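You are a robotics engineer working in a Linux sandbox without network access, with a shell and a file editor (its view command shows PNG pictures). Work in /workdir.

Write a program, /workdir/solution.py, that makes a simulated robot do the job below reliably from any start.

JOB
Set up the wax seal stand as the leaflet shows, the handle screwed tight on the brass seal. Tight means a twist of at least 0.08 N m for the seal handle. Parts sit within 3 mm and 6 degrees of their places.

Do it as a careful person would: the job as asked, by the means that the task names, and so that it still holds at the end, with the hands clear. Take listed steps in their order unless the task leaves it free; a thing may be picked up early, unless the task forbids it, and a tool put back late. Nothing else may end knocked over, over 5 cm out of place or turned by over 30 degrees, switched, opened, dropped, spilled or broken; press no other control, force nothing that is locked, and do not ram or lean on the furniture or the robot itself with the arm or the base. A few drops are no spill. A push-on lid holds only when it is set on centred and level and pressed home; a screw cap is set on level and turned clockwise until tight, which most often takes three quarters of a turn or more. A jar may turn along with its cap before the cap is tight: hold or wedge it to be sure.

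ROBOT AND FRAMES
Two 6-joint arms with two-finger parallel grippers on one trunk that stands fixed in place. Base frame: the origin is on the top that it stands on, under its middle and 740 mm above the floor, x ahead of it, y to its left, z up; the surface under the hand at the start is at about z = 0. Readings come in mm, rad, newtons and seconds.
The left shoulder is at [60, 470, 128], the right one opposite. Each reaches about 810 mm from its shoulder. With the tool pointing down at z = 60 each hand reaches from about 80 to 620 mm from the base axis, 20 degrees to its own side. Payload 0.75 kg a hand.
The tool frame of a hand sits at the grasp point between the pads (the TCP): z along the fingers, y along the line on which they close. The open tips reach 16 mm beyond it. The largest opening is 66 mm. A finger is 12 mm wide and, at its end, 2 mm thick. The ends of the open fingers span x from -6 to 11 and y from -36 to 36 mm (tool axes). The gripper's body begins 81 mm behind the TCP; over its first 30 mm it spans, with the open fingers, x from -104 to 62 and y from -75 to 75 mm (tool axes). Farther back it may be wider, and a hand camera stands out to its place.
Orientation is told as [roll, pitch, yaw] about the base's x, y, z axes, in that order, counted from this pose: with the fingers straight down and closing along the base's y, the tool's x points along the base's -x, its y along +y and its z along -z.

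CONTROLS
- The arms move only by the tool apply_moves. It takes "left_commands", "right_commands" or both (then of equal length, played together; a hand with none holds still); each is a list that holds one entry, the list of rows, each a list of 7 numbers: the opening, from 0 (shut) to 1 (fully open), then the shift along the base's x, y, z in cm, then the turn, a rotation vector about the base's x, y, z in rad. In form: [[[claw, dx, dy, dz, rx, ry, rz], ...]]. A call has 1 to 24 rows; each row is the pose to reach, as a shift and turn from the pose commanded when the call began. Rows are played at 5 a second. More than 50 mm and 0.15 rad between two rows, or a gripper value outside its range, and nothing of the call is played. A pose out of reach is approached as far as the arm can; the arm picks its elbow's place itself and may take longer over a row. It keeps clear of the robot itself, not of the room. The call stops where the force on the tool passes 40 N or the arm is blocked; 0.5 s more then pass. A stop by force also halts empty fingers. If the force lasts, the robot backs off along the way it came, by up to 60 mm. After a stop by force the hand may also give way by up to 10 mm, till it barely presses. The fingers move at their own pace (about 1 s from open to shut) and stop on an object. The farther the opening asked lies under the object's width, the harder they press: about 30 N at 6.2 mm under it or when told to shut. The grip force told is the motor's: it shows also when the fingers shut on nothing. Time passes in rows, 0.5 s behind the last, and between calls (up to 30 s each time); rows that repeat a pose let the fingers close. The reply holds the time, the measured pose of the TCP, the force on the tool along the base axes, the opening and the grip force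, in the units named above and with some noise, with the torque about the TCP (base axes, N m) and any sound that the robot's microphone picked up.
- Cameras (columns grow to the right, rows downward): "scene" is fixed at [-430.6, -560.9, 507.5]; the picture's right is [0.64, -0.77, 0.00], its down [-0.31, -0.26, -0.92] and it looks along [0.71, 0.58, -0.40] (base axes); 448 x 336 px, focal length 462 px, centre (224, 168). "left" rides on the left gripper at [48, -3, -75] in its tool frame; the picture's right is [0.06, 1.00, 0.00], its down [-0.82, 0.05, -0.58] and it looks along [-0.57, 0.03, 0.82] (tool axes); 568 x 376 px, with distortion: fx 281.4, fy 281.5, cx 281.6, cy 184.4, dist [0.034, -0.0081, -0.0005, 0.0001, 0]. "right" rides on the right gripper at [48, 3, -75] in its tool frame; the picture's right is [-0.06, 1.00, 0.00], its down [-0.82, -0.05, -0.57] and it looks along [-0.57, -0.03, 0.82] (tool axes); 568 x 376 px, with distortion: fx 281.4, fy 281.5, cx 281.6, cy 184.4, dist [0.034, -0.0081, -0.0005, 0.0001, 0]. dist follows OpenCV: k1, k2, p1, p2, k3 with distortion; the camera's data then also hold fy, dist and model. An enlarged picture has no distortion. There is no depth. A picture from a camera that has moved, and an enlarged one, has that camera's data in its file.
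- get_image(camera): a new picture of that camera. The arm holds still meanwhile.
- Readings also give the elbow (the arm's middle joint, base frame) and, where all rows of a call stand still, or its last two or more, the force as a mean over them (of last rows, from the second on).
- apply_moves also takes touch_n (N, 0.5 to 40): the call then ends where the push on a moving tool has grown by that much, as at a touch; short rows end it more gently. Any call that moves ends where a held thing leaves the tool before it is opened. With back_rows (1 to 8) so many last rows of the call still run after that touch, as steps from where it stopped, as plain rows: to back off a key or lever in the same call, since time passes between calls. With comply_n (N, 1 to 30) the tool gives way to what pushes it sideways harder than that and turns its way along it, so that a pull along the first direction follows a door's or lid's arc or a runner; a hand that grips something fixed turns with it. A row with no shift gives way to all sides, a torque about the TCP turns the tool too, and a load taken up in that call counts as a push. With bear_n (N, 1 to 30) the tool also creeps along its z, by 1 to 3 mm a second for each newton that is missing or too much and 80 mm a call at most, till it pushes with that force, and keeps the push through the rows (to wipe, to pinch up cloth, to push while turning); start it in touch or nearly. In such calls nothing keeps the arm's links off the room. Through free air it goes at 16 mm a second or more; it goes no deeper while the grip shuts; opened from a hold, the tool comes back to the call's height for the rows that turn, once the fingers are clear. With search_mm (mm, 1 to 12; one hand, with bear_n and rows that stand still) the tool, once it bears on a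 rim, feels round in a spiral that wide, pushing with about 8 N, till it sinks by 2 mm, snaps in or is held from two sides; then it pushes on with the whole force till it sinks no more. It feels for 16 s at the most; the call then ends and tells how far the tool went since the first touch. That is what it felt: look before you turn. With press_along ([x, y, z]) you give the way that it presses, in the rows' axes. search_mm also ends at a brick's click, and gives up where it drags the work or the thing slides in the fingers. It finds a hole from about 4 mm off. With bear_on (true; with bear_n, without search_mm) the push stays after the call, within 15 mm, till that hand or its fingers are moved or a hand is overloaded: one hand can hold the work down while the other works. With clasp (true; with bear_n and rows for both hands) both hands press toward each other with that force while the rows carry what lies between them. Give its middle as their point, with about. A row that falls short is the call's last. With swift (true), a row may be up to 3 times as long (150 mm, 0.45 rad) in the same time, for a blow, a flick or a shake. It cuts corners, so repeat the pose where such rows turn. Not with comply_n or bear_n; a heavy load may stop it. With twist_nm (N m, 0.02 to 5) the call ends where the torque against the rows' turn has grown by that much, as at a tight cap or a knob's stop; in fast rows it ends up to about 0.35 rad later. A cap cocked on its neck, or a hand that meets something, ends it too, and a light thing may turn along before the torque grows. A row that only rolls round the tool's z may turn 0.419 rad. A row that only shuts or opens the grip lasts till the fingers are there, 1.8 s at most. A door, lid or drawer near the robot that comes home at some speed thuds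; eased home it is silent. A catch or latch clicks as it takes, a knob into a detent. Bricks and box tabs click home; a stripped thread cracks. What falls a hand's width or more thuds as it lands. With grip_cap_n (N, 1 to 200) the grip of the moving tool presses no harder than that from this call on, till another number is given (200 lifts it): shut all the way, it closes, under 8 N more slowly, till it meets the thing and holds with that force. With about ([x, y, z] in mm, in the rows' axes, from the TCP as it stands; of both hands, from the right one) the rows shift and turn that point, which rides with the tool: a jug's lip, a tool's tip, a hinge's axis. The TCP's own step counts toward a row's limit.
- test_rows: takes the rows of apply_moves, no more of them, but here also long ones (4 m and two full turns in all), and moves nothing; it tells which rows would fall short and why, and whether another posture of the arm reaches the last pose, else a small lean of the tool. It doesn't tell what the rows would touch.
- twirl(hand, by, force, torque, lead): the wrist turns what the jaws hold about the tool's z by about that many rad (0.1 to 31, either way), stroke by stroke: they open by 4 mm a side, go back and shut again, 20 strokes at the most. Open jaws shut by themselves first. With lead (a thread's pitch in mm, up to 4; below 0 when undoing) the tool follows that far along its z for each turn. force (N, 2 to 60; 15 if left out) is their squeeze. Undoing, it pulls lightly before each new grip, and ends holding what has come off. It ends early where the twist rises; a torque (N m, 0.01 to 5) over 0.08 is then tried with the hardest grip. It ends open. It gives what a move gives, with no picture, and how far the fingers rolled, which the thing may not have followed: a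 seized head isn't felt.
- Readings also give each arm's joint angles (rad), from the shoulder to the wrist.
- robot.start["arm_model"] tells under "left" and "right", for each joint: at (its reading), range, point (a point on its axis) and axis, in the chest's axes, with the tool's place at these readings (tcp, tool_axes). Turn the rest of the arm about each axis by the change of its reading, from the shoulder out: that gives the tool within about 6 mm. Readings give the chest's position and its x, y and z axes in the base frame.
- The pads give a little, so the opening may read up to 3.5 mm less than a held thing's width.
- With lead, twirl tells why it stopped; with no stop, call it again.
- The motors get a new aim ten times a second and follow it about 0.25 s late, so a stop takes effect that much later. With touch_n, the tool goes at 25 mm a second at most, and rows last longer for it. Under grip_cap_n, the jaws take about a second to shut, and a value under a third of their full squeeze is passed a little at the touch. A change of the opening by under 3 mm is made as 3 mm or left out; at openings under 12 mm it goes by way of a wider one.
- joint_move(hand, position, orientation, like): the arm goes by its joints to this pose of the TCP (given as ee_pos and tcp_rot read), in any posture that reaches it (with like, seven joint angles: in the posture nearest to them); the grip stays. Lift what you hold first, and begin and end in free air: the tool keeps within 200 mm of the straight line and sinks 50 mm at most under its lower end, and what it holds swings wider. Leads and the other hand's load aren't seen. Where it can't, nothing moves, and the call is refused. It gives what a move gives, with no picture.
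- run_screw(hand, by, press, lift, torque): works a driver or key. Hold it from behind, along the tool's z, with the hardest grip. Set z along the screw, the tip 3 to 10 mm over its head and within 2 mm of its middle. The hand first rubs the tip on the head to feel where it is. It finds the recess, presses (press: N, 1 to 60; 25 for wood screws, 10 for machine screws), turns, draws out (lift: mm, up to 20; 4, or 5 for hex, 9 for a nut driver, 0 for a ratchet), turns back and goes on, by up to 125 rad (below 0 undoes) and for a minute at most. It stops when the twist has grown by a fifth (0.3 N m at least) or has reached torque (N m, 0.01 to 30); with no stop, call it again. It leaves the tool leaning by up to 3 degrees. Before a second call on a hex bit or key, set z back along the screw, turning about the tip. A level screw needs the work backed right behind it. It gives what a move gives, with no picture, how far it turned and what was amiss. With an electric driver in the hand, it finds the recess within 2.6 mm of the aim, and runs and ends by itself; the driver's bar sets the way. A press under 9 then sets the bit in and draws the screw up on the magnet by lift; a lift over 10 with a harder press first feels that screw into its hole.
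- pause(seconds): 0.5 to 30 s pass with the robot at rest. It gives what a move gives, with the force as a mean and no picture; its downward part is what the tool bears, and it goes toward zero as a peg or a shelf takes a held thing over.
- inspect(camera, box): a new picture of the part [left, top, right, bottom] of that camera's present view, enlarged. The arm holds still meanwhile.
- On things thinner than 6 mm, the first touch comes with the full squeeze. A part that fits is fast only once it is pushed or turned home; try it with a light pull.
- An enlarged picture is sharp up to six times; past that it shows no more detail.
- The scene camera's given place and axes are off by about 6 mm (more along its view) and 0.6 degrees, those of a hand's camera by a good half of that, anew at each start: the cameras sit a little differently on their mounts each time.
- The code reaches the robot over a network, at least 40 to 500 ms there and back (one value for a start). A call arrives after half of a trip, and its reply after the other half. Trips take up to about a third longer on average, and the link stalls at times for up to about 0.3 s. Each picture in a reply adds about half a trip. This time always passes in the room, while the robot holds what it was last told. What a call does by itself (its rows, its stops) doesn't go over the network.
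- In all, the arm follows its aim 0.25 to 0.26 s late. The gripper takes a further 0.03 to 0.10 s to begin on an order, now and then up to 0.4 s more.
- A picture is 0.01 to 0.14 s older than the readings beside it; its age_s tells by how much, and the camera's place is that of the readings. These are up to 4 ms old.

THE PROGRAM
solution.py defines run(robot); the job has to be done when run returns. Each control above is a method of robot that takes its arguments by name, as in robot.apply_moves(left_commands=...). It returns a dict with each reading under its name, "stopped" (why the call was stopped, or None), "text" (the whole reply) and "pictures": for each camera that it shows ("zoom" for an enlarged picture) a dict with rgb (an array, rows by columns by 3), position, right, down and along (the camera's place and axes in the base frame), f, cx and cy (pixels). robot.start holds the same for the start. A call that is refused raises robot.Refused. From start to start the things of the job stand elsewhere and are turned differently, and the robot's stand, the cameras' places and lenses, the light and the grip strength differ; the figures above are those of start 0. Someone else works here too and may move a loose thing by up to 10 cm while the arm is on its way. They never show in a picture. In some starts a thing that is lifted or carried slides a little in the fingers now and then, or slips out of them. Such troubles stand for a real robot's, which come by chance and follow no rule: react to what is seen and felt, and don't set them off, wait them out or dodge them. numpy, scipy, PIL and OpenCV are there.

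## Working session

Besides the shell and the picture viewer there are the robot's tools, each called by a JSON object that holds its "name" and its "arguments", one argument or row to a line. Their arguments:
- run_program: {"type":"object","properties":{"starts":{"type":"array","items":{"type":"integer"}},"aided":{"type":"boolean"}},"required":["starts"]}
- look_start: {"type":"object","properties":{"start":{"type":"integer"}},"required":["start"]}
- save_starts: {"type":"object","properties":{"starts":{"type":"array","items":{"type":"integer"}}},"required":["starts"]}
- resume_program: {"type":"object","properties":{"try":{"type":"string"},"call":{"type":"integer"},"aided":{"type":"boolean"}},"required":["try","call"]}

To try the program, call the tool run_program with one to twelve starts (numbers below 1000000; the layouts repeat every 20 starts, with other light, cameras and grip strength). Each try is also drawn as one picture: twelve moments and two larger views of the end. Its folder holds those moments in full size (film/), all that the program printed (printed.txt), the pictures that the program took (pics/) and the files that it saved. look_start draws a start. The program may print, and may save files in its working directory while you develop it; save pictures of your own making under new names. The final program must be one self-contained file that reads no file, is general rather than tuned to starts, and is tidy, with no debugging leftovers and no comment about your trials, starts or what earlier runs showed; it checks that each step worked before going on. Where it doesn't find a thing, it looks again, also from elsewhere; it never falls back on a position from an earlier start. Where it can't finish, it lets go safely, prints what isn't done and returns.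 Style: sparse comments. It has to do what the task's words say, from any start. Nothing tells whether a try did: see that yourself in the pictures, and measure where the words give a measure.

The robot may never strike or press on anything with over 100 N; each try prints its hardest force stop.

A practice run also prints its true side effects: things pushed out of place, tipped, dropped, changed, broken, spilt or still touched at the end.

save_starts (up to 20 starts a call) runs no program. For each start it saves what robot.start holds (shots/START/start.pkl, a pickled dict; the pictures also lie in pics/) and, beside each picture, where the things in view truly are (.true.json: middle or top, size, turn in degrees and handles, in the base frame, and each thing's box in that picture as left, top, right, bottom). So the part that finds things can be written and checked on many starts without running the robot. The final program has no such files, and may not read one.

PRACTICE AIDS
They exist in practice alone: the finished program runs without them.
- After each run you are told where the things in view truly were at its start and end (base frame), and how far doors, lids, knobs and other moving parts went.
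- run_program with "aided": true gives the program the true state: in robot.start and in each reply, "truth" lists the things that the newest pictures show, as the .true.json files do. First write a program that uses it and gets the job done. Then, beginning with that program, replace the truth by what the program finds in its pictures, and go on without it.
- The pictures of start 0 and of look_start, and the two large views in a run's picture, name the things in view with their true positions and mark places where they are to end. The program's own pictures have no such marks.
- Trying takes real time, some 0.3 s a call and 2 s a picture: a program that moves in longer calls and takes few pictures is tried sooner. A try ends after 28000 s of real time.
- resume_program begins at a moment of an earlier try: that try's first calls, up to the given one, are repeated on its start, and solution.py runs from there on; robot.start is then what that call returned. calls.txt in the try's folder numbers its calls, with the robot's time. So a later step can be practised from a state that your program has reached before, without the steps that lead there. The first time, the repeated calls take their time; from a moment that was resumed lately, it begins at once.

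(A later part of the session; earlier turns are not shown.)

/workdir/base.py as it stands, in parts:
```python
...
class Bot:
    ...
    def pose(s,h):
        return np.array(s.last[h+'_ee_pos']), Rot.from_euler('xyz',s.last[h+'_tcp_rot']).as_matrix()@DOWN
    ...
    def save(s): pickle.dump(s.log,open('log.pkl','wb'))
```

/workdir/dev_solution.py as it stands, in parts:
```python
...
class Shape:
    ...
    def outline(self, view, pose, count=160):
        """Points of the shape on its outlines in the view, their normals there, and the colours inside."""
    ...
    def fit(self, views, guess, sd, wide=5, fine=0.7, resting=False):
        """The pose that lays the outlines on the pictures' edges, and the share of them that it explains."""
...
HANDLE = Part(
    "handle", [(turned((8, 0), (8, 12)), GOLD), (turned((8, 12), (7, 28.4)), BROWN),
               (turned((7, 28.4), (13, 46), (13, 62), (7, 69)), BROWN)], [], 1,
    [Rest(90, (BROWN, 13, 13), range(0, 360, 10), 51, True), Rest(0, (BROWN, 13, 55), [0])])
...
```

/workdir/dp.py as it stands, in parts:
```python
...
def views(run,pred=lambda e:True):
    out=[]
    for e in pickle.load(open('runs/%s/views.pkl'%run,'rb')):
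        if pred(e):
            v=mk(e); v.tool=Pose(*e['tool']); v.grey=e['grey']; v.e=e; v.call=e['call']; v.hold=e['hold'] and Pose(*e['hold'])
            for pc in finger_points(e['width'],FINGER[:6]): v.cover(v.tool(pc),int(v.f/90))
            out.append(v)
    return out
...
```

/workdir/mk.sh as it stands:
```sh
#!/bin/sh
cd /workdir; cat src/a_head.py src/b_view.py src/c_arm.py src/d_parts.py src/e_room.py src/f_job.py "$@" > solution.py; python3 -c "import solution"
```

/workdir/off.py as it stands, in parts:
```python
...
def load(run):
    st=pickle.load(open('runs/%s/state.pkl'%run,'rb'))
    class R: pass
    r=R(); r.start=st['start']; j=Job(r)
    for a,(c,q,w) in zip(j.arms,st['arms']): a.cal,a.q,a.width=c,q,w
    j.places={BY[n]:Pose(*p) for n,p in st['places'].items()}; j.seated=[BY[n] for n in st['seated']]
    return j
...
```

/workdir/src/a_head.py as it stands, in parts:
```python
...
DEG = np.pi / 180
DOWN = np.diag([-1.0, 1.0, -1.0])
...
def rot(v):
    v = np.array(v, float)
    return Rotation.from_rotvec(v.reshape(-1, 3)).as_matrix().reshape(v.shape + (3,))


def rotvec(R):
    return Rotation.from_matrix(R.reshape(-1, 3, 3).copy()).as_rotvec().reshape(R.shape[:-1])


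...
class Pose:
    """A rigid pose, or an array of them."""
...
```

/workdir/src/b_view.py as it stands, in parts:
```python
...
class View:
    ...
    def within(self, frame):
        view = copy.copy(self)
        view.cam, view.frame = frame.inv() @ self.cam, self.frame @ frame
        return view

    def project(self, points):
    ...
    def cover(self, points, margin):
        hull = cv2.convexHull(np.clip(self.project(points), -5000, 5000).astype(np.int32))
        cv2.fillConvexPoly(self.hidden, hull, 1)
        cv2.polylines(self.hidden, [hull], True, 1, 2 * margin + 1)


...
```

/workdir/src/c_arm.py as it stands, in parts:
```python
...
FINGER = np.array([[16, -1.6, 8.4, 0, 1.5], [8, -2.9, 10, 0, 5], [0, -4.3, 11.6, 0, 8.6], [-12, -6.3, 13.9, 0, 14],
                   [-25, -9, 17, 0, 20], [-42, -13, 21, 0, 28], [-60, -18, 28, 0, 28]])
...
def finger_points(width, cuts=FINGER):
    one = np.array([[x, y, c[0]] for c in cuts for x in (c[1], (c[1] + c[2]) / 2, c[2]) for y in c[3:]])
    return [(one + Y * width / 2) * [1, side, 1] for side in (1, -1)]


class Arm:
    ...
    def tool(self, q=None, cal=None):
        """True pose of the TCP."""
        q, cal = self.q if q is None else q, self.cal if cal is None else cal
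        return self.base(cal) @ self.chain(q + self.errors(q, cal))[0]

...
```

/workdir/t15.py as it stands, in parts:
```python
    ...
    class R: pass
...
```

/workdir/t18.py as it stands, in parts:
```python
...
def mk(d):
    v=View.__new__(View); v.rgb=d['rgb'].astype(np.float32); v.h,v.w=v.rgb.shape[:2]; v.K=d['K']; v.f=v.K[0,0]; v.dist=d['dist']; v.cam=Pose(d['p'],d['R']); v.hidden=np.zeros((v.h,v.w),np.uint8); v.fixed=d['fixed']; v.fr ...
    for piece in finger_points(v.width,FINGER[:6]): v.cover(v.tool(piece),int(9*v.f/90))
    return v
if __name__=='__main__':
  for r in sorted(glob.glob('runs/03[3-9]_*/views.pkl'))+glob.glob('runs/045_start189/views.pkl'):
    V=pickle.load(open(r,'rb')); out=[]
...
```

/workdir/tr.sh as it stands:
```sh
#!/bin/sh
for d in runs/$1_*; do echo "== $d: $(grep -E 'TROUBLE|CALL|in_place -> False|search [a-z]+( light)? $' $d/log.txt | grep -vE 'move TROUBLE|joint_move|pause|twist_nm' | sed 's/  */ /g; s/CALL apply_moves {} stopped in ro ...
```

View /workdir/m.png

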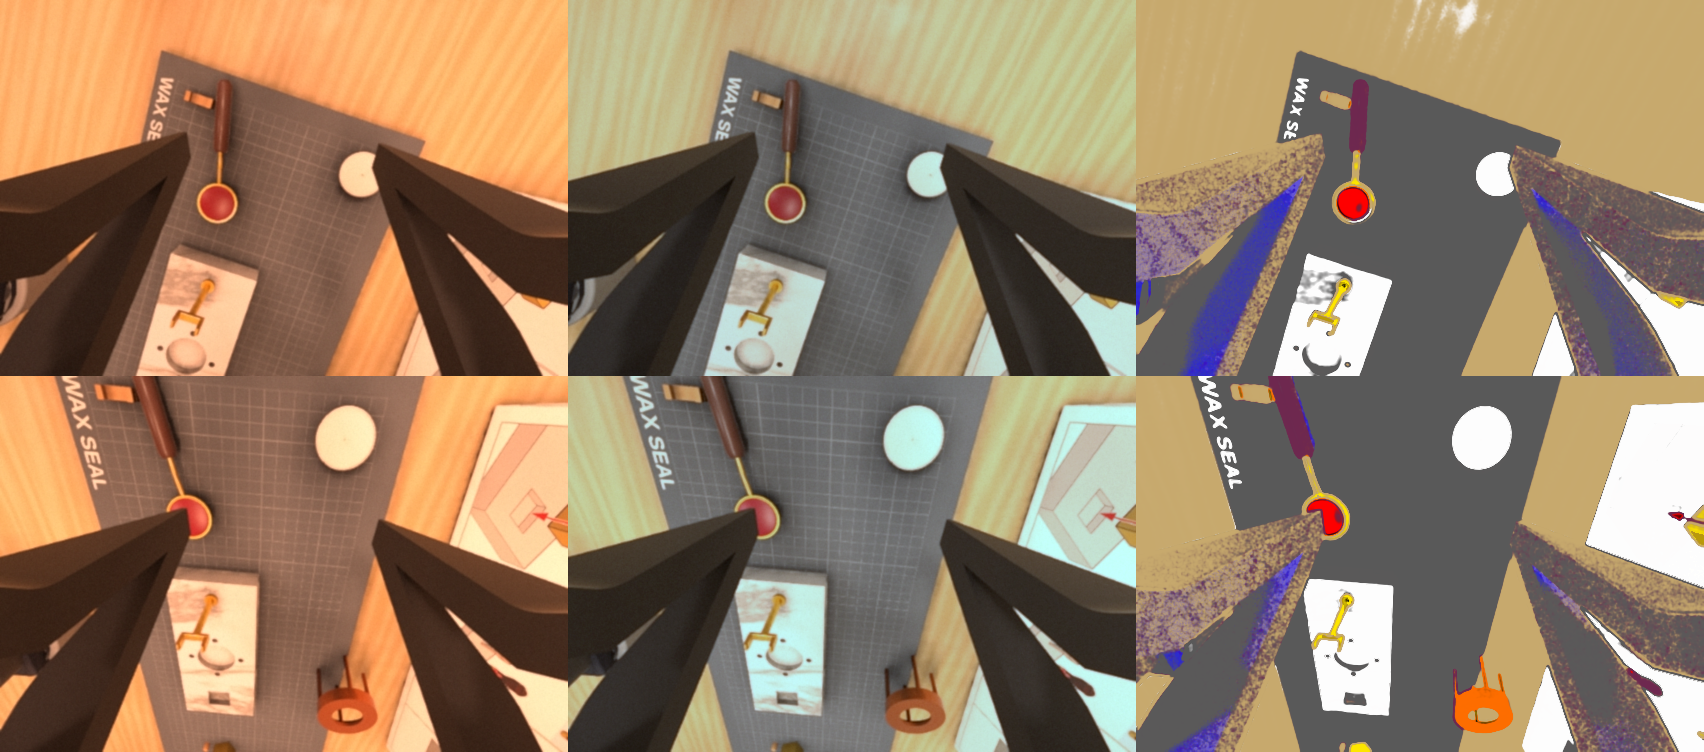

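{"name": "run_program", "arguments": {
  "starts": [189,339,444,307,394,459,473,419,416,415,315,382]
}}

```text
start 189: the program ran to its end; ended at 847 s after 492 calls; force stops 0; side effects: none; picture: runs/055_start189/film.png
truly, at the start (base frame, mm): tea light middle [290.0, 191.0, 15.0], turned 78.0 degrees; wax stove middle [331.0, -54.0, 35.0], turned -1.0 degrees; melting spoon middle [170.0, 168.0, 15.0], turned -77.0 degrees; brass seal middle [192.0, -243.0, 21.0], turned 115.0 degrees; seal handle middle [264.0, -268.0, 20.0], turned 0.0 degrees; wax seal stand leaflet middle [499.0, 14.0, 133.0], turned -85.0 degrees; marble stand middle [195.0, -25.0, 47.0], turned -90.0 degrees; wax seal board middle [215.0, -25.0, 10.0], turned -90.0 degrees; jute twine middle [530.0, -455.0, 37.0], turned 90.0 degrees
truly, at the end (base frame, mm): tea light middle [195.0, -25.0, 30.0], turned 38.0 degrees; wax stove middle [195.0, -25.0, 50.0], turned 0.0 degrees; melting spoon middle [195.0, 19.0, 80.0], turned -90.0 degrees; brass seal middle [195.0, -93.0, 36.0], turned -180.0 degrees; seal handle middle [207.0, -81.0, 51.0], turned -47.0 degrees; jute twine middle [530.0, -455.0, 37.0], turned 90.0 degrees
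EXC Lost('no way was found to take the handle')
['the handle is not in its place', 'the handle is not screwed tight']

start 339: the program ran to its end; ended at 668 s after 448 calls; force stops 0; side effects: none; picture: runs/055_start339/film.png
truly, at the start (base frame, mm): tea light middle [374.0, 1.0, 15.0], turned 173.0 degrees; wax stove middle [272.0, -212.0, 35.0], turned -146.0 degrees; melting spoon middle [215.0, 223.0, 15.0], turned 165.0 degrees; brass seal middle [147.0, -163.0, 21.0], turned 148.0 degrees; seal handle middle [366.0, -271.0, 20.0], turned -166.0 degrees; marble stand middle [245.0, -25.0, 47.0], turned -90.0 degrees; wax seal board middle [265.0, -25.0, 10.0], turned -90.0 degrees; wax seal stand leaflet middle [553.0, -113.0, 133.0], turned -91.0 degrees
truly, at the end (base frame, mm): tea light middle [245.0, -25.0, 30.0], turned 168.0 degrees; wax stove middle [245.0, -26.0, 50.0], turned -90.0 degrees; melting spoon middle [245.0, 18.0, 80.0], turned -90.0 degrees; brass seal middle [245.0, -93.0, 36.0], turned 178.0 degrees; seal handle middle [245.0, -93.0, 75.0], turned -5.0 degrees; jute twine middle [580.0, -455.0, 37.0], turned 90.0 degrees; envelope pack middle [570.0, 465.0, 10.0], turned -83.0 degrees; wax seal stand leaflet middle [553.0, -113.0, 133.0], turned -91.0 degrees; marble stand middle [245.0, -25.0, 47.0], turned -90.0 degrees; wax seal board middle [265.0, -25.0, 10.0], turned -90.0 degrees

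start 444: the program ran to its end; ended at 616 s after 444 calls; force stops 0; side effects: none; picture: runs/055_start444/film.png
truly, at the start (base frame, mm): tea light middle [256.0, 159.0, 15.0], turned -71.0 degrees; wax stove middle [357.0, -197.0, 35.0], turned 124.0 degrees; melting spoon middle [140.0, 169.0, 12.0], turned -74.0 degrees; brass seal middle [151.0, -242.0, 21.0], turned 65.0 degrees; seal handle middle [161.0, -193.0, 19.0], turned -178.0 degrees; wax seal stand leaflet middle [524.0, 43.0, 133.0], turned -87.0 degrees; marble stand middle [245.0, -25.0, 47.0], turned -90.0 degrees; wax seal board middle [265.0, -25.0, 10.0], turned -90.0 degrees
truly, at the end (base frame, mm): tea light middle [245.0, -25.0, 30.0], turned -71.0 degrees; wax stove middle [245.0, -25.0, 50.0], turned 179.0 degrees; melting spoon middle [245.0, 19.0, 80.0], turned -90.0 degrees; brass seal middle [245.0, -93.0, 36.0], turned 88.0 degrees; seal handle middle [245.0, -93.0, 75.0], turned 133.0 degrees; jute twine middle [580.0, -455.0, 37.0], turned 90.0 degrees; wax seal stand leaflet middle [524.0, 43.0, 133.0], turned -87.0 degrees; marble stand middle [245.0, -25.0, 47.0], turned -90.0 degrees; wax seal board middle [265.0, -25.0, 10.0], turned -90.0 degrees

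start 307: the program ran to its end; ended at 633 s after 464 calls; force stops 0; side effects: none; picture: runs/055_start307/film.png
truly, at the start (base frame, mm): tea light middle [265.0, 135.0, 15.0], turned 14.0 degrees; wax stove middle [310.0, 57.0, 35.0], turned 27.0 degrees; melting spoon middle [106.0, 125.0, 15.0], turned -86.0 degrees; brass seal middle [124.0, -55.0, 21.0], turned 166.0 degrees; seal handle middle [105.0, -250.0, 19.0], turned 7.0 degrees; wax seal stand leaflet middle [505.0, 73.0, 133.0], turned -91.0 degrees; marble stand middle [195.0, -25.0, 47.0], turned -90.0 degrees; wax seal board middle [215.0, -25.0, 10.0], turned -90.0 degrees; jute twine middle [530.0, -455.0, 37.0], turned 90.0 degrees; envelope pack middle [520.0, 465.0, 10.0], turned -83.0 degrees
truly, at the end (base frame, mm): tea light middle [194.0, -25.0, 30.0], turned 8.0 degrees; wax stove middle [195.0, -26.0, 50.0], turned 1.0 degrees; melting spoon middle [195.0, 18.0, 80.0], turned -90.0 degrees; brass seal middle [195.0, -94.0, 36.0], turned 88.0 degrees; seal handle middle [195.0, -94.0, 75.0], turned -27.0 degrees; jute twine middle [530.0, -455.0, 37.0], turned 90.0 degrees; wax seal stand leaflet middle [505.0, 73.0, 133.0], turned -91.0 degrees; marble stand middle [195.0, -26.0, 47.0], turned -90.0 degrees

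start 394: the program ran to its end; ended at 652 s after 432 calls; force stops 0; side effects: none; picture: runs/055_start394/film.png
truly, at the start (base frame, mm): tea light middle [298.0, 97.0, 15.0], turned 177.0 degrees; wax stove middle [298.0, -86.0, 35.0], turned -18.0 degrees; melting spoon middle [91.0, 231.0, 11.0], turned -125.0 degrees; brass seal middle [117.0, -133.0, 21.0], turned 107.0 degrees; seal handle middle [28.0, -265.0, 12.0], turned -123.0 degrees; wax seal stand leaflet middle [479.0, 112.0, 133.0], turned -90.0 degrees; marble stand middle [195.0, 25.0, 47.0], turned -90.0 degrees; wax seal board middle [215.0, 25.0, 10.0], turned -90.0 degrees; jute twine middle [530.0, -405.0, 37.0], turned 90.0 degrees
truly, at the end (base frame, mm): tea light middle [195.0, 25.0, 30.0], turned 177.0 degrees; wax stove middle [196.0, 25.0, 50.0], turned 0.0 degrees; melting spoon middle [196.0, 68.0, 80.0], turned -90.0 degrees; brass seal middle [195.0, -43.0, 36.0], turned 88.0 degrees; seal handle middle [195.0, -43.0, 75.0], turned -57.0 degrees; jute twine middle [530.0, -405.0, 37.0], turned 90.0 degrees; wax seal stand leaflet middle [479.0, 112.0, 133.0], turned -90.0 degrees; marble stand middle [195.0, 25.0, 47.0], turned -90.0 degrees

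start 459: the program ran to its end; ended at 785 s after 464 calls; force stops 0; side effects: none; picture: runs/055_start459/film.png
truly, at the start (base frame, mm): tea light middle [374.0, 1.0, 15.0], turned 173.0 degrees; wax stove middle [272.0, -212.0, 35.0], turned -146.0 degrees; melting spoon middle [215.0, 223.0, 15.0], turned 165.0 degrees; brass seal middle [147.0, -163.0, 21.0], turned 147.0 degrees; seal handle middle [365.0, -271.0, 20.0], turned -166.0 degrees; marble stand middle [245.0, -25.0, 47.0], turned -90.0 degrees; wax seal board middle [265.0, -25.0, 10.0], turned -90.0 degrees; wax seal stand leaflet middle [553.0, -113.0, 133.0], turned -91.0 degrees; jute twine middle [580.0, -455.0, 37.0], turned 90.0 degrees
truly, at the end (base frame, mm): tea light middle [245.0, -25.0, 30.0], turned 178.0 degrees; wax stove middle [244.0, -25.0, 50.0], turned -90.0 degrees; melting spoon middle [245.0, 18.0, 80.0], turned -90.0 degrees; brass seal middle [245.0, -93.0, 36.0], turned 178.0 degrees; seal handle middle [245.0, -93.0, 75.0], turned 3.0 degrees; jute twine middle [580.0, -455.0, 37.0], turned 90.0 degrees; wax seal stand leaflet middle [553.0, -113.0, 133.0], turned -91.0 degrees; marble stand middle [245.0, -25.0, 47.0], turned -90.0 degrees; wax seal board middle [265.0, -25.0, 10.0], turned -90.0 degrees

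start 473: the program ran to its end; ended at 842 s after 449 calls; force stops 0; side effects: none; picture: runs/055_start473/film.png
truly, at the start (base frame, mm): tea light middle [402.0, 180.0, 15.0], turned -71.0 degrees; wax stove middle [304.0, -147.0, 35.0], turned 41.0 degrees; melting spoon middle [241.0, 246.0, 15.0], turned 87.0 degrees; brass seal middle [254.0, -250.0, 16.0], turned 74.0 degrees; seal handle middle [193.0, -151.0, 16.0], turned -126.0 degrees; marble stand middle [295.0, 25.0, 47.0], turned -90.0 degrees; wax seal board middle [315.0, 25.0, 10.0], turned -90.0 degrees; wax seal stand leaflet middle [604.0, -33.0, 133.0], turned -90.0 degrees
truly, at the end (base frame, mm): tea light middle [295.0, 25.0, 30.0], turned -111.0 degrees; wax stove middle [295.0, 25.0, 50.0], turned 90.0 degrees; melting spoon middle [295.0, 69.0, 80.0], turned -89.0 degrees; brass seal middle [295.0, -43.0, 36.0], turned 90.0 degrees; seal handle middle [12.0, -201.0, 12.0], turned -103.0 degrees; jute twine middle [630.0, -405.0, 37.0], turned 90.0 degrees; marble stand middle [295.0, 25.0, 47.0], turned -90.0 degrees; wax seal board middle [315.0, 25.0, 10.0], turned -90.0 degrees
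EXC Lost('the handle was not found')
['the handle is not in its place', 'the handle is not screwed tight']

start 419: the program ran to its end; ended at 784 s after 496 calls; force stops 0; side effects: none; picture: runs/055_start419/film.png
truly, at the start (base frame, mm): tea light middle [374.0, 1.0, 15.0], turned 173.0 degrees; wax stove middle [272.0, -212.0, 35.0], turned -146.0 degrees; melting spoon middle [215.0, 223.0, 15.0], turned 165.0 degrees; brass seal middle [147.0, -163.0, 21.0], turned 148.0 degrees; seal handle middle [366.0, -271.0, 20.0], turned -166.0 degrees; marble stand middle [245.0, -25.0, 47.0], turned -90.0 degrees; wax seal board middle [265.0, -25.0, 10.0], turned -90.0 degrees; wax seal stand leaflet middle [553.0, -113.0, 133.0], turned -91.0 degrees; jute twine middle [580.0, -455.0, 37.0], turned 90.0 degrees
truly, at the end (base frame, mm): tea light middle [245.0, -25.0, 30.0], turned 169.0 degrees; wax stove middle [245.0, -25.0, 50.0], turned -90.0 degrees; melting spoon middle [245.0, 19.0, 80.0], turned -90.0 degrees; brass seal middle [245.0, -93.0, 36.0], turned 178.0 degrees; seal handle middle [245.0, -93.0, 75.0], turned 10.0 degrees; jute twine middle [580.0, -455.0, 37.0], turned 90.0 degrees; wax seal stand leaflet middle [553.0, -113.0, 133.0], turned -91.0 degrees; marble stand middle [245.0, -25.0, 47.0], turned -90.0 degrees; wax seal board middle [265.0, -25.0, 10.0], turned -90.0 degrees

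start 416: the program ran to its end; ended at 626 s after 436 calls; force stops 0; side effects: none; picture: runs/055_start416/film.png
truly, at the start (base frame, mm): tea light middle [345.0, 88.0, 15.0], turned -19.0 degrees; wax stove middle [262.0, -151.0, 35.0], turned 156.0 degrees; melting spoon middle [246.0, 306.0, 12.0], turned -85.0 degrees; brass seal middle [147.0, -187.0, 21.0], turned -3.0 degrees; seal handle middle [342.0, -214.0, 19.0], turned -96.0 degrees; marble stand middle [245.0, 25.0, 47.0], turned -90.0 degrees; wax seal board middle [265.0, 25.0, 10.0], turned -90.0 degrees; wax seal stand leaflet middle [535.0, -5.0, 133.0], turned -94.0 degrees; jute twine middle [580.0, -405.0, 37.0], turned 90.0 degrees
truly, at the end (base frame, mm): tea light middle [244.0, 25.0, 30.0], turned -17.0 degrees; wax stove middle [245.0, 26.0, 50.0], turned -180.0 degrees; melting spoon middle [244.0, 69.0, 80.0], turned -90.0 degrees; brass seal middle [245.0, -43.0, 36.0], turned -2.0 degrees; seal handle middle [245.0, -43.0, 75.0], turned -28.0 degrees; jute twine middle [580.0, -405.0, 37.0], turned 90.0 degrees; envelope pack middle [570.0, 515.0, 10.0], turned -83.0 degrees; marble stand middle [245.0, 25.0, 47.0], turned -90.0 degrees; wax seal board middle [265.0, 25.0, 10.0], turned -90.0 degrees

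start 415: the program ran to its end; ended at 677 s after 461 calls; force stops 0; side effects: none; picture: runs/055_start415/film.png
truly, at the start (base frame, mm): tea light middle [297.0, -58.0, 15.0], turned -164.0 degrees; wax stove middle [314.0, 100.0, 35.0], turned 67.0 degrees; melting spoon middle [159.0, 222.0, 15.0], turned -18.0 degrees; brass seal middle [214.0, -249.0, 16.0], turned -68.0 degrees; seal handle middle [131.0, -179.0, 20.0], turned 111.0 degrees; wax seal stand leaflet middle [514.0, 16.0, 133.0], turned -90.0 degrees; marble stand middle [195.0, 25.0, 47.0], turned -90.0 degrees; wax seal board middle [215.0, 25.0, 10.0], turned -90.0 degrees; jute twine middle [530.0, -405.0, 37.0], turned 90.0 degrees
truly, at the end (base frame, mm): tea light middle [195.0, 25.0, 30.0], turned -161.0 degrees; wax stove middle [195.0, 25.0, 50.0], turned 90.0 degrees; melting spoon middle [196.0, 69.0, 80.0], turned -90.0 degrees; brass seal middle [195.0, -43.0, 36.0], turned 88.0 degrees; seal handle middle [195.0, -43.0, 75.0], turned 157.0 degrees; jute twine middle [530.0, -405.0, 37.0], turned 90.0 degrees; marble stand middle [195.0, 25.0, 47.0], turned -90.0 degrees; wax seal stand leaflet middle [514.0, 16.0, 133.0], turned -90.0 degrees; wax seal board middle [215.0, 25.0, 10.0], turned -90.0 degrees

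start 315: the program ran to its end; ended at 793 s after 537 calls; force stops 0; side effects: none; picture: runs/055_start315/film.png
truly, at the start (base frame, mm): tea light middle [297.0, -58.0, 15.0], turned -164.0 degrees; wax stove middle [314.0, 100.0, 35.0], turned 67.0 degrees; melting spoon middle [159.0, 222.0, 15.0], turned -18.0 degrees; brass seal middle [214.0, -249.0, 16.0], turned -68.0 degrees; seal handle middle [131.0, -179.0, 20.0], turned 111.0 degrees; wax seal stand leaflet middle [514.0, 16.0, 133.0], turned -90.0 degrees; marble stand middle [195.0, 25.0, 47.0], turned -90.0 degrees; wax seal board middle [215.0, 25.0, 10.0], turned -90.0 degrees; jute twine middle [530.0, -405.0, 37.0], turned 90.0 degrees
truly, at the end (base frame, mm): tea light middle [195.0, 25.0, 30.0], turned -165.0 degrees; wax stove middle [195.0, 24.0, 50.0], turned 90.0 degrees; melting spoon middle [195.0, 68.0, 80.0], turned -90.0 degrees; brass seal middle [195.0, -43.0, 36.0], turned 88.0 degrees; seal handle middle [195.0, -43.0, 75.0], turned 141.0 degrees; jute twine middle [530.0, -405.0, 37.0], turned 90.0 degrees; envelope pack middle [520.0, 515.0, 10.0], turned -83.0 degrees; marble stand middle [195.0, 25.0, 47.0], turned -90.0 degrees; wax seal stand leaflet middle [514.0, 16.0, 133.0], turned -90.0 degrees

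start 382: the program ran to its end; ended at 660 s after 447 calls; force stops 0; side effects: none; picture: runs/055_start382/film.png
truly, at the start (base frame, mm): tea light middle [306.0, 90.0, 15.0], turned 148.0 degrees; wax stove middle [301.0, -110.0, 35.0], turned 121.0 degrees; melting spoon middle [155.0, 246.0, 15.0], turned 25.0 degrees; seal handle middle [276.0, -206.0, 20.0], turned 94.0 degrees; marble stand middle [195.0, 25.0, 47.0], turned -90.0 degrees; wax seal stand leaflet middle [484.0, 8.0, 133.0], turned -94.0 degrees; wax seal board middle [215.0, 25.0, 10.0], turned -90.0 degrees; jute twine middle [530.0, -405.0, 37.0], turned 90.0 degrees
truly, at the end (base frame, mm): tea light middle [195.0, 25.0, 30.0], turned 144.0 degrees; wax stove middle [195.0, 24.0, 50.0], turned 180.0 degrees; melting spoon middle [195.0, 68.0, 80.0], turned -90.0 degrees; brass seal middle [195.0, -43.0, 36.0], turned -2.0 degrees; seal handle middle [195.0, -43.0, 75.0], turned 106.0 degrees; jute twine middle [530.0, -405.0, 37.0], turned 90.0 degrees; marble stand middle [195.0, 25.0, 47.0], turned -90.0 degrees; wax seal stand leaflet middle [484.0, 8.0, 133.0], turned -94.0 degrees; wax seal board middle [215.0, 25.0, 10.0], turned -90.0 degrees
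```

```bash
cd /workdir; ./tr.sh 046; grep -a "anchor from" runs/046_*/log.txt | wc -l
```

```text
== runs/046_*: 
0grep: runs/046_*/log.txt: No such file or directory
grep: runs/046_*/log.txt: No such file or directory
```

```bash
cd /workdir && ./tr.sh 055 70 5; grep -a "anchor from" runs/055_*/log.txt | wc -l; for s in 189 473; do echo "#### $s"; n=$(grep -an "move handle" runs/055_start$s/log.txt | head -1 | cut -d: -f1); tail -n +$n runs/055_start$s/log.txt | grep -avE "refix|straight|follow |fit handle|grip ->|roll|bear_down|crept" | cut -c1-150 | head -60; done
```

```text
== runs/055_start189:  314 in_place -> False handle miss [ 0.01 -0.2 -0.17 -0.12 0.08 0.01]| 362 reach_for TROUBLE no way was found to take the handle| 423 reach_for TROUBLE no way was found to take the handle| 486 reach_for TROUBLE no way was found to take the handle|
== runs/055_start307: 
== runs/055_start315:  44 take TROUBLE the tea light was not gripped|
== runs/055_start339: 
== runs/055_start382: 
== runs/055_start394:  205 set_down TROUBLE there is no free way for the right arm| 207 set_down TROUBLE there is no free way for the right arm| 207 set_down TROUBLE there is no free way for the right arm|
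== runs/055_start415:  37 search tea light |
== runs/055_start416: 
== runs/055_start419:  257 (right hand): the held thing left the tool; the commanded pose is| 257 take TROUBLE a move was stopped: stopped in row 7 (right hand): t| 270 search handle |
== runs/055_start444: 
== runs/055_start459: 
== runs/055_start473:  244 search handle | 293 search TROUBLE the handle was not found| 293 reach_for TROUBLE the handle was not found| 369 search TROUBLE the handle was not found| 369 reach_for TROUBLE the handle was not found|
10
#### 189
 236  move handle
 236   reach_for handle
 236    plan -> handle right grasp [  44.43 -246.06   26.34] [-177.2   -2.8  -28.4] lean 18 goal [ -40. -160.    8.] [  -0.   -0. -150.] False
 246    measure -> handle [ 103.02 -244.27   16.  ] [ 119.7    1.3 -132.6] tilt 84 0.75
 246   take right handle 
 255     gripped -> handle* [ 0.26 -0.2  -0.45 -0.   -0.11 -0.23] 0.66
 255    check_hold -> handle part [ 103.38 -242.35   31.59] [ 119.5    1.6 -132.6] stand [ 0.35  0.14 -0.  ] [ 0.  0. -0.]
 255   set_down right 
 259     fix -> NOT FIXED
 260     gripped -> handle [ 0.05  0.19 -0.1  -0.    0.27  0.4 ] 0.54
 260    check_hold -> handle part [ -40.52 -161.     32.09] [   0.9   -0.5 -150. ] stand [ 0.35  0.14 -0.  ] [ 0.  0. -0.]
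 264    let_go right
 267  move handle
 267   reach_for handle
 267    plan -> handle right grasp [ -40. -160.   64.] [ 127.3 -127.3   -0. ] lean 0 goal [  0. -68.  45.] [  -0.   -0. -150.] True
 273    measure -> handle [ -41.18 -161.63    7.97] [  -0.    -0.  -147.1] tilt 0 0.78
 273   take right handle 
 282     gripped -> handle* [-0.29 -0.61 -0.12  0.73 -0.56  0.36] 0.57
 282    check_hold -> handle part [ -41.17 -162.19   21.42] [   0.8    0.  -147.3] stand [ 0.35  0.14 -0.  ] [ 0.  0. -0.]
 282   seat right 
 286     gripped -> handle [ 0.01 -0.03 -0.    0.02  0.01  0.02] 0.55
 286    check_hold -> handle part [ -0.31 -68.16  66.33] [  -0.    -0.1 -149.8] stand [ 0.03  0.13 -0.  ] [-0. -0.  0.]
 290     gripped -> handle [-10.09   0.09  -1.08  -0.01 -13.47   0.03] 0.49
 290    check_hold -> handle part [  1.1  -58.53  56.73] [   4.8   17.8 -149.5] stand [ 0.19  0.13 -0.  ] [-0. -0. -0.]
 297     gripped -> handle [ 0.24  0.01  0.02  0.01  0.24 -0.06] 0.54
 297    check_hold -> handle part [  1.99 -68.19  44.57] [  -0.1   -1.1 -149.9] stand [ 0.08  0.01 -0.  ] [-0. -0.  0.]
 298    let_go right
 314   in_place -> False handle miss [ 0.01 -0.2  -0.17 -0.12  0.08  0.01]
 314  move handle
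 314   reach_for handle
 314    plan -> handle right grasp [  0.22 -68.06 100.84] [ 127.2 -127.1    0.1] lean 0 goal [  0. -68.  45.] [  -0.   -0. -150.] True
 319     find -> handle [-19.99 -70.67  37.91] [-22.1  77.2  26. ] 0.64
 320     measure -> handle [-20.08 -70.87  37.83] [-23.1  78.4  26.9] tilt 81 0.63
 320    notice -> True
 323     find -> handle [-14.93 -77.66  46.46] [-34.3  88.8  33.1] 0.50
 326     find -> handle [ 61.93 -25.29  34.53] [ 100.   26. -120.] 0.30
 327    measure -> handle [ -9.78 -79.39  62.36] [-44.8 102.4  32.1] tilt 109 0.74
 334    measure -> handle [ -9.73 -79.37  62.43] [-44.9 102.4  32.1] tilt 109 0.78
 340     find -> handle [ -1.52 -79.9   42.73] [-41.8  82.5  42.2] 0.36
 341    measure -> handle [ -9.71 -79.25  62.4 ] [-45.1 102.2  31.9] tilt 109 0.78
 348    measure -> handle [ -9.78 -79.39  62.62] [-45.1 102.5  31.4] tilt 110 0.71
 355    measure -> handle [ -9.77 -79.56  62.84] [-45.4 102.5  31.6] tilt 110 0.73
 362    measure -> handle [ -9.79 -79.48  62.54] [-44.8 102.4  31.9] tilt 110 0.75
 362    reach_for TROUBLE no way was found to take the handle
 362   move TROUBLE no way was found to take the handle
 362  empty_hands 
 365  review 
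 370       fit spoon moved [ 0.36  0.6  -0.11  0.28  0.22  0.23] 0.73
 370   in_place -> True spoon miss [0.29 0.64 0.02 0.28 0.6  0.25]
 375       fit seal moved [ 0.33  0.23  0.08 -0.04  0.   -0.37] 0.55
 375   in_place -> True seal miss [ 0.33  0.23  0.08 -0.04  0.   -0.37]
 375  move handle
 375   reach_for handle
 380     find -> handle [ -1.12 -80.04  42.23] [-42.3  81.6  42.5] 0.30
 381    measure -> handle [ -9.71 -79.28  62.42] [-45.4 102.1  31.7] tilt 110 0.76
 387     find -> handle [ -0.96 -79.85  41.43] [-41.2  81.   43. ] 0.32
 388    measure -> handle [ -9.74 -79.35  62.19] [-45.5 102.1  31.7] tilt 109 0.79
 394     find -> handle [ -2.17 -80.13  44.28] [-42.1  84.   41.5] 0.35
 395    measure -> handle [ -9.78 -79.36  62.23] [-44.9 102.3  31.9] tilt 109 0.77
 402    measure -> handle [ -9.57 -79.3   62.46] [-45.4 102.5  31.3] tilt 110 0.72
#### 473
 236  move handle
 236   reach_for handle
 236    plan -> handle right grasp [-123.   -174.72   20.02] [  2.  131.5  -1. ] lean 48 goal [  20. -200.    8.] [  0.   0. -30.] False
 243    fix -> NOT FIXED
 244    measure -> handle [-110.89 -175.75    7.53] [-1.6 36.1  4.1] tilt 36 0.04
 244    search handle 
 248     find -> handle [ 25.36 233.47  16.89] [ 64.1  66.5 -70.3] 0.35
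 250     find -> handle [ 31.41 238.1   18.94] [ 70.1  65.4 -72.9] 0.32
 254     find -> handle [ 53.33 117.27  18.76] [-74.9  62.1  78.7] 0.33
 267     find -> handle [25.35 37.63 40.49] [-55.5  73.7  59.1] 0.33
 277     find -> handle [-26.21  30.87  42.71] [-66.3  70.6  66.1] 0.36
 280     find -> handle [46.38 31.31 34.19] [-75.5  40.1 104.4] 0.31
 284     find -> handle [ 70.52 -21.06  34.81] [-99.   27.  117.8] 0.46
 291     fix -> NOT FIXED
 291     find -> handle [  6.95 -38.59  40.67] [-71.8  65.1  74.8] 0.41
 293     search TROUBLE the handle was not found
 293    reach_for TROUBLE the handle was not found
 293   move TROUBLE the handle was not found
 293  empty_hands 
 296  review 
 300       fit spoon moved [0.61 0.05 0.2  0.39 0.66 0.7 ] 0.80
 300   in_place -> True spoon miss [0.45 0.1  0.51 0.32 1.63 0.7 ]
 305       fit seal moved [ 0.41 -0.23 -0.07 -0.04  0.24 -0.04] 0.84
 305   in_place -> True seal miss [ 0.41 -0.23 -0.07 -0.04  0.24 -0.04]
 305  move handle
 305   reach_for handle
 305    search handle
 309     find -> handle [ 69.76 -24.27  34.83] [-98.   28.3 116.5] 0.44
 321     find -> handle [49.89 35.61 28.64] [-65.3  50.1  88.9] 0.33
 325     find -> handle [ 51.84 119.1   20.16] [-74.6  64.9  75.9] 0.33
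 330     find -> handle [-24.69  34.43  37.63] [-68.1  62.3  76.9] 0.37
 339     fix -> NOT FIXED
 339     find -> handle [  7.01 -40.41  39.56] [-63.8  68.6  67.7] 0.50
 346     find -> handle [54.6  40.64 15.94] [ 62.2  64.7 -70.8] 0.35
 369     search TROUBLE the handle was not found
 369    reach_for TROUBLE the handle was not found
 369   move TROUBLE the handle was not found
 369  empty_hands 
 372  review 
 378       fit spoon moved [0.57 0.11 0.18 0.36 0.63 0.73] 0.81
 378   in_place -> True spoon miss [0.46 0.15 0.38 0.29 1.26 0.71]
 384       fit seal moved [ 0.46 -0.06  0.07 -0.03  0.21 -0.04] 0.83
 384   in_place -> True seal miss [ 0.46 -0.06  0.07 -0.03  0.21 -0.04]
 384  move handle
 384   reach_for handle
 384    search handle
 388     find -> handle [ 64.97 -28.8   31.26] [-88.9  32.4 114.1] 0.41
 391     find -> handle [ -4.04 -73.36  38.79] [-57.1  70.2  62. ] 0.33
 402     find -> handle [44.59 34.21 34.72] [-66.4  55.9  82.6] 0.35
 405     find -> handle [ 52.94 190.56  17.75] [ 64.   67.7 -68.4] 0.38
 408     find -> handle [-24.58  34.02  38.7 ] [-69.8  62.6  76.9] 0.35
 416     fix -> NOT FIXED
 416     find -> handle [  7.86 -39.27  39.84] [-63.9  68.8  67.5] 0.45
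 422     find -> handle [53.92 42.34 15.92] [ 62.6  63.7 -71.9] 0.35
 444     search TROUBLE the handle was not found
 444    reach_for TROUBLE the handle was not found
 444   move TROUBLE the handle was not found
Traceback (most recent call last):
  File "solution.py", line 1880, in run
    try: BEFORE(job); job.work()
```

```bash
cd /workdir && sed -n '/^ 290 /,/^ 319 /p' runs/055_start189/log.txt | cut -c1-170; grep -a "find -> handle\|measure -> handle" runs/055_start473/log.txt | head -12 | cut -c1-130; cat > sh.py <<'E'
"""python3 sh.py run call call ... : mosaic of the views at these calls (with the held/nearest handle outline)"""
from t18 import *
from PIL import Image
V=pickle.load(open(sys.argv[1]+'/views.pkl','rb')); ims=[]
for c in map(int,sys.argv[2:]):
    d=min(V,key=lambda d:abs(d['call']-c)); im=cv2.resize(d['rgb'],(426,282),interpolation=cv2.INTER_AREA)
    cv2.putText(im,'%d %s'%(d['call'],d['side']),(4,14),0,.5,(0,255,0),1); ims.append(im)
while len(ims)%3: ims.append(ims[0]*0)
Image.fromarray(np.vstack([np.hstack(ims[i:i+3]) for i in range(0,len(ims),3)])).save('m.png')
E
python3 sh.py runs/055_start189 290 297 301 302 304 305 309 313 314; cp m.png m1.png; python3 -c "
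import pickle
V=pickle.load(open('runs/055_start473/views.pkl','rb')); print([(d['call'],d['side'][0]) for d in V if 230<d['call']<294])"
```

```text
 290     gripped -> handle [-10.09   0.09  -1.08  -0.01 -13.47   0.03] 0.49
 290    check_hold -> handle part [  1.1  -58.53  56.73] [   4.8   17.8 -149.5] stand [ 0.19  0.13 -0.  ] [-0. -0. -0.]
 291    straight -> err [ 0.71 -0.5  -0.24] F [ -4.2 -16.   -4.3] 
 292    straight -> err [-1.01  0.23 -0.84] F [ -2.2 -11.3   1.4] 
 293    straight -> err [-0.8   0.17 -0.92] F [ -4.2 -14.6  -1.2] 
 294    straight -> err [ 0.3   0.25 -0.39] F [ -5.7 -16.4  -3.6] 
 295    straight -> err [ 1.32 -0.2  -0.42] F [1.9 3.  5.8] 
 297     gripped -> handle [ 0.24  0.01  0.02  0.01  0.24 -0.06] 0.54
 297    check_hold -> handle part [  1.99 -68.19  44.57] [  -0.1   -1.1 -149.9] stand [ 0.08  0.01 -0.  ] [-0. -0.  0.]
 298    straight -> err [ 0.15 -0.09 -1.61] F [ 4.6 13.4  1.3] 
 298    let_go right
 299     grip -> 35 35.3
 300     straight -> err [-0.62 -0.09 -0.94] F [-1.7 -3.1 -7.7] 
 301     straight -> err [2.15 0.99 2.3 ] F [ -4.2 -11.9  -7.1] 
 303       fit handle moved [ 0.08 -0.05 -0.09 -0.06  0.15  0.  ] 0.15
 306       fit handle moved [ 0.18 -0.12 -0.16 -0.02  0.12  0.  ] 0.16
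 310       fit handle moved [ 0.12 -0.08 -0.19  0.02  0.04  0.04] 0.16
 314       fit handle moved [ 0.01 -0.2  -0.17 -0.12  0.08  0.01] 0.15
 314   in_place -> False handle miss [ 0.01 -0.2  -0.17 -0.12  0.08  0.01]
 314  move handle
 314   reach_for handle
 314    plan -> handle right grasp [  0.22 -68.06 100.84] [ 127.2 -127.1    0.1] lean 0 goal [  0. -68.  45.] [  -0.   -0. -150.] True
 315    grip -> 66.0 66.0
 319     find -> handle [-19.99 -70.67  37.91] [-22.1  77.2  26. ] 0.64
  30   find -> handle [ -67.11 -176.43   21.72] [-135.5    2.2  116.8] 0.57
 120     find -> handle [-47.87 226.87  15.92] [ 72.4  57.8 -82.4] 0.33
 124     find -> handle [-65.56 123.54  15.75] [-56.6  59.1  72.9] 0.36
 244    measure -> handle [-110.89 -175.75    7.53] [-1.6 36.1  4.1] tilt 36 0.04
 248     find -> handle [ 25.36 233.47  16.89] [ 64.1  66.5 -70.3] 0.35
 250     find -> handle [ 31.41 238.1   18.94] [ 70.1  65.4 -72.9] 0.32
 254     find -> handle [ 53.33 117.27  18.76] [-74.9  62.1  78.7] 0.33
 267     find -> handle [25.35 37.63 40.49] [-55.5  73.7  59.1] 0.33
 277     find -> handle [-26.21  30.87  42.71] [-66.3  70.6  66.1] 0.36
 280     find -> handle [46.38 31.31 34.19] [-75.5  40.1 104.4] 0.31
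 284     find -> handle [ 70.52 -21.06  34.81] [-99.   27.  117.8] 0.46
 291     find -> handle [  6.95 -38.59  40.67] [-71.8  65.1  74.8] 0.41
[(231, 'r'), (235, 'r'), (236, 'r'), (240, 'r'), (243, 'r'), (244, 'r'), (248, 'r'), (250, 'r'), (252, 'r'), (254, 'r'), (256, 'r'), (258, 'r'), (260, 'r'), (263, 'r'), (267, 'l'), (271, 'r'), (274, 'r'), (277, 'l'), (280, 'l'), (282, 'l'), (284, 'l'), (286, 'l'), (289, 'l'), (291, 'l'), (293, 'l')]
```

View /workdir/m1.png

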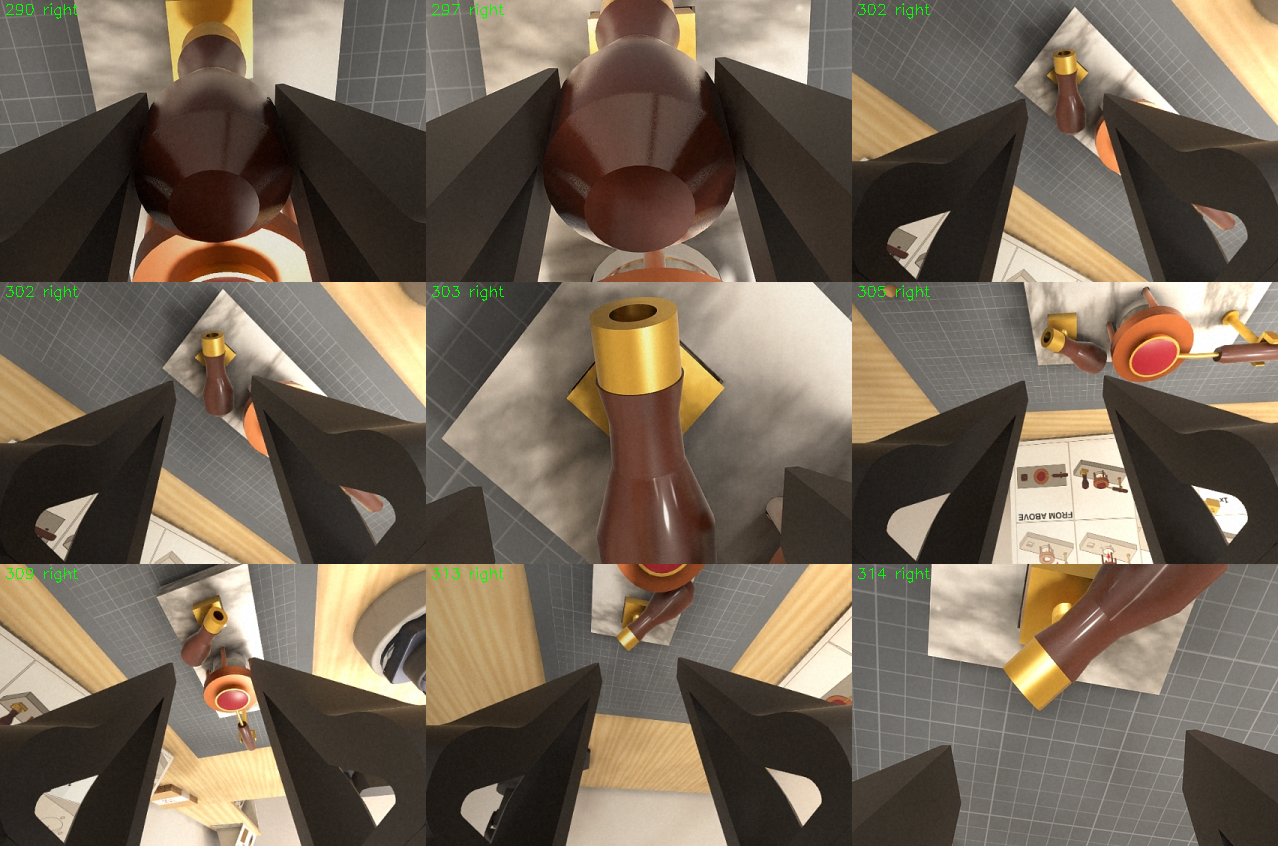

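```bash
cd /workdir && python3 sh.py runs/055_start473 231 240 243 248 250 252 254 256 258; cp m.png m1.png; cat > t20.py <<'E'
from t18 import *
from PIL import Image
V=pickle.load(open('runs/055_start189/views.pkl','rb'))
def draw(v,pose,im,col):
    pts,_,_=HANDLE.outline(v,pose,400)
    for u in v.project(pose(pts)): cv2.circle(im,(int(round(u[0])),int(round(u[1]))),1,col,-1)
ims=[]
for c in (286,290,297):
    k=[i for i,d in enumerate(V) if d['call']==c][0]
    vs=[mk(V[k-1]),mk(V[k])]
    for v in vs:
        v.hidden[:]=0
        for piece in finger_points(v.width,FINGER[:6]): v.cover(v.tool(piece),int(v.f/90))
    hold=Pose(*V[k+1]['hold']); im=V[k]['rgb'].copy(); print(c,hold.p,np.degrees(rotvec(hold.R@DOWN.T)))
    draw(vs[1],vs[1].tool@hold,im,(0,255,0)); ims.append(im)
    ws=[v.within(vs[0].tool) for v in vs]; res=[]
    for down in (-4,0,4,8):
      for t in range(-24,25,6):
        g=Pose(Z*down,rot(Y*t*DEG))@Pose(*V[k-2]['hold']) if V[k-2]['hold'] else hold
        h,s=HANDLE.fit(ws,g,np.array([1.5,.5,1.5,.03,.1,.05])*[2,1,2,1,1,1],4,.5); res.append((s,h.p,np.degrees(np.arctan2(h.R[0,2],-h.R[2,2]))))
    for r in sorted(res,key=lambda r:-r[0])[:36:3]: print('   %.2f %s %.1f'%r)
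Image.fromarray(np.hstack(ims)).save('m2.png')
E
./mk.sh; python3 t20.py
```

```text
286 [-0.69 -0.74 55.83] [   1.04    0.6  -119.63]
   0.55 [-11.76  -0.55  51.68] 14.8
   0.49 [-4.06 -0.33 55.27] 4.5
   0.47 [-12.4   -0.59  53.16] 14.1
   0.39 [-22.72   0.32  51.31] 24.2
   0.38 [ 4.34  0.88 56.27] -5.6
   0.37 [-23.99  -0.16  59.81] 24.3
   0.34 [-0.38 -0.53 55.8 ] -0.9
   0.32 [22.49  0.69 54.77] -29.0
   0.31 [-4.67 -0.07 57.09] 2.3
   0.30 [22.55  0.55 52.84] -25.4
   0.29 [16.44  0.65 54.05] -17.9
   0.26 [-21.22  -0.12  47.67] 23.2
290 [-10.78  -0.65  54.75] [  15.16   -7.63 -118.8 ]
   0.47 [-3.2  -0.91 58.03] 4.2
   0.43 [-22.69  -0.38  55.49] 23.2
   0.40 [-20.82  -0.44  56.32] 21.2
   0.34 [16.25 -2.2  58.8 ] -18.1
   0.33 [ 9.46 -1.18 63.92] -14.5
   0.32 [ 6.22 -0.49 60.4 ] -8.1
   0.32 [-4.37 -0.72 61.84] 3.7
   0.31 [ 6.15 -1.93 58.91] -7.4
   0.30 [-12.46  -0.7   58.95] 13.7
   0.29 [15.3  -2.02 51.92] -19.0
   0.26 [22.69 -1.37 49.53] -29.8
   0.24 [-22.85  -0.94  55.51] 24.8
297 [-10.54  -0.64  54.76] [  14.91   -7.48 -118.88]
   0.56 [ 0.78 -0.05 59.02] -1.0
   0.46 [-13.6   -1.21  59.9 ] 12.5
   0.44 [-1.48 -0.75 61.39] -0.9
   0.43 [-11.04  -0.84  56.31] 13.4
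   0.41 [-3.3  -1.36 59.58] 3.3
   0.41 [19.67  0.14 60.27] -26.6
   0.40 [-23.51  -0.9   53.05] 25.5
   0.33 [-22.08  -1.04  50.92] 26.4
   0.30 [-11.25  -0.31  56.76] 11.1
   0.28 [-18.58  -0.09  53.55] 20.4
   0.25 [-8.75 -0.67 50.56] 9.7
   0.19 [21.58 -0.29 48.21] -26.4
```

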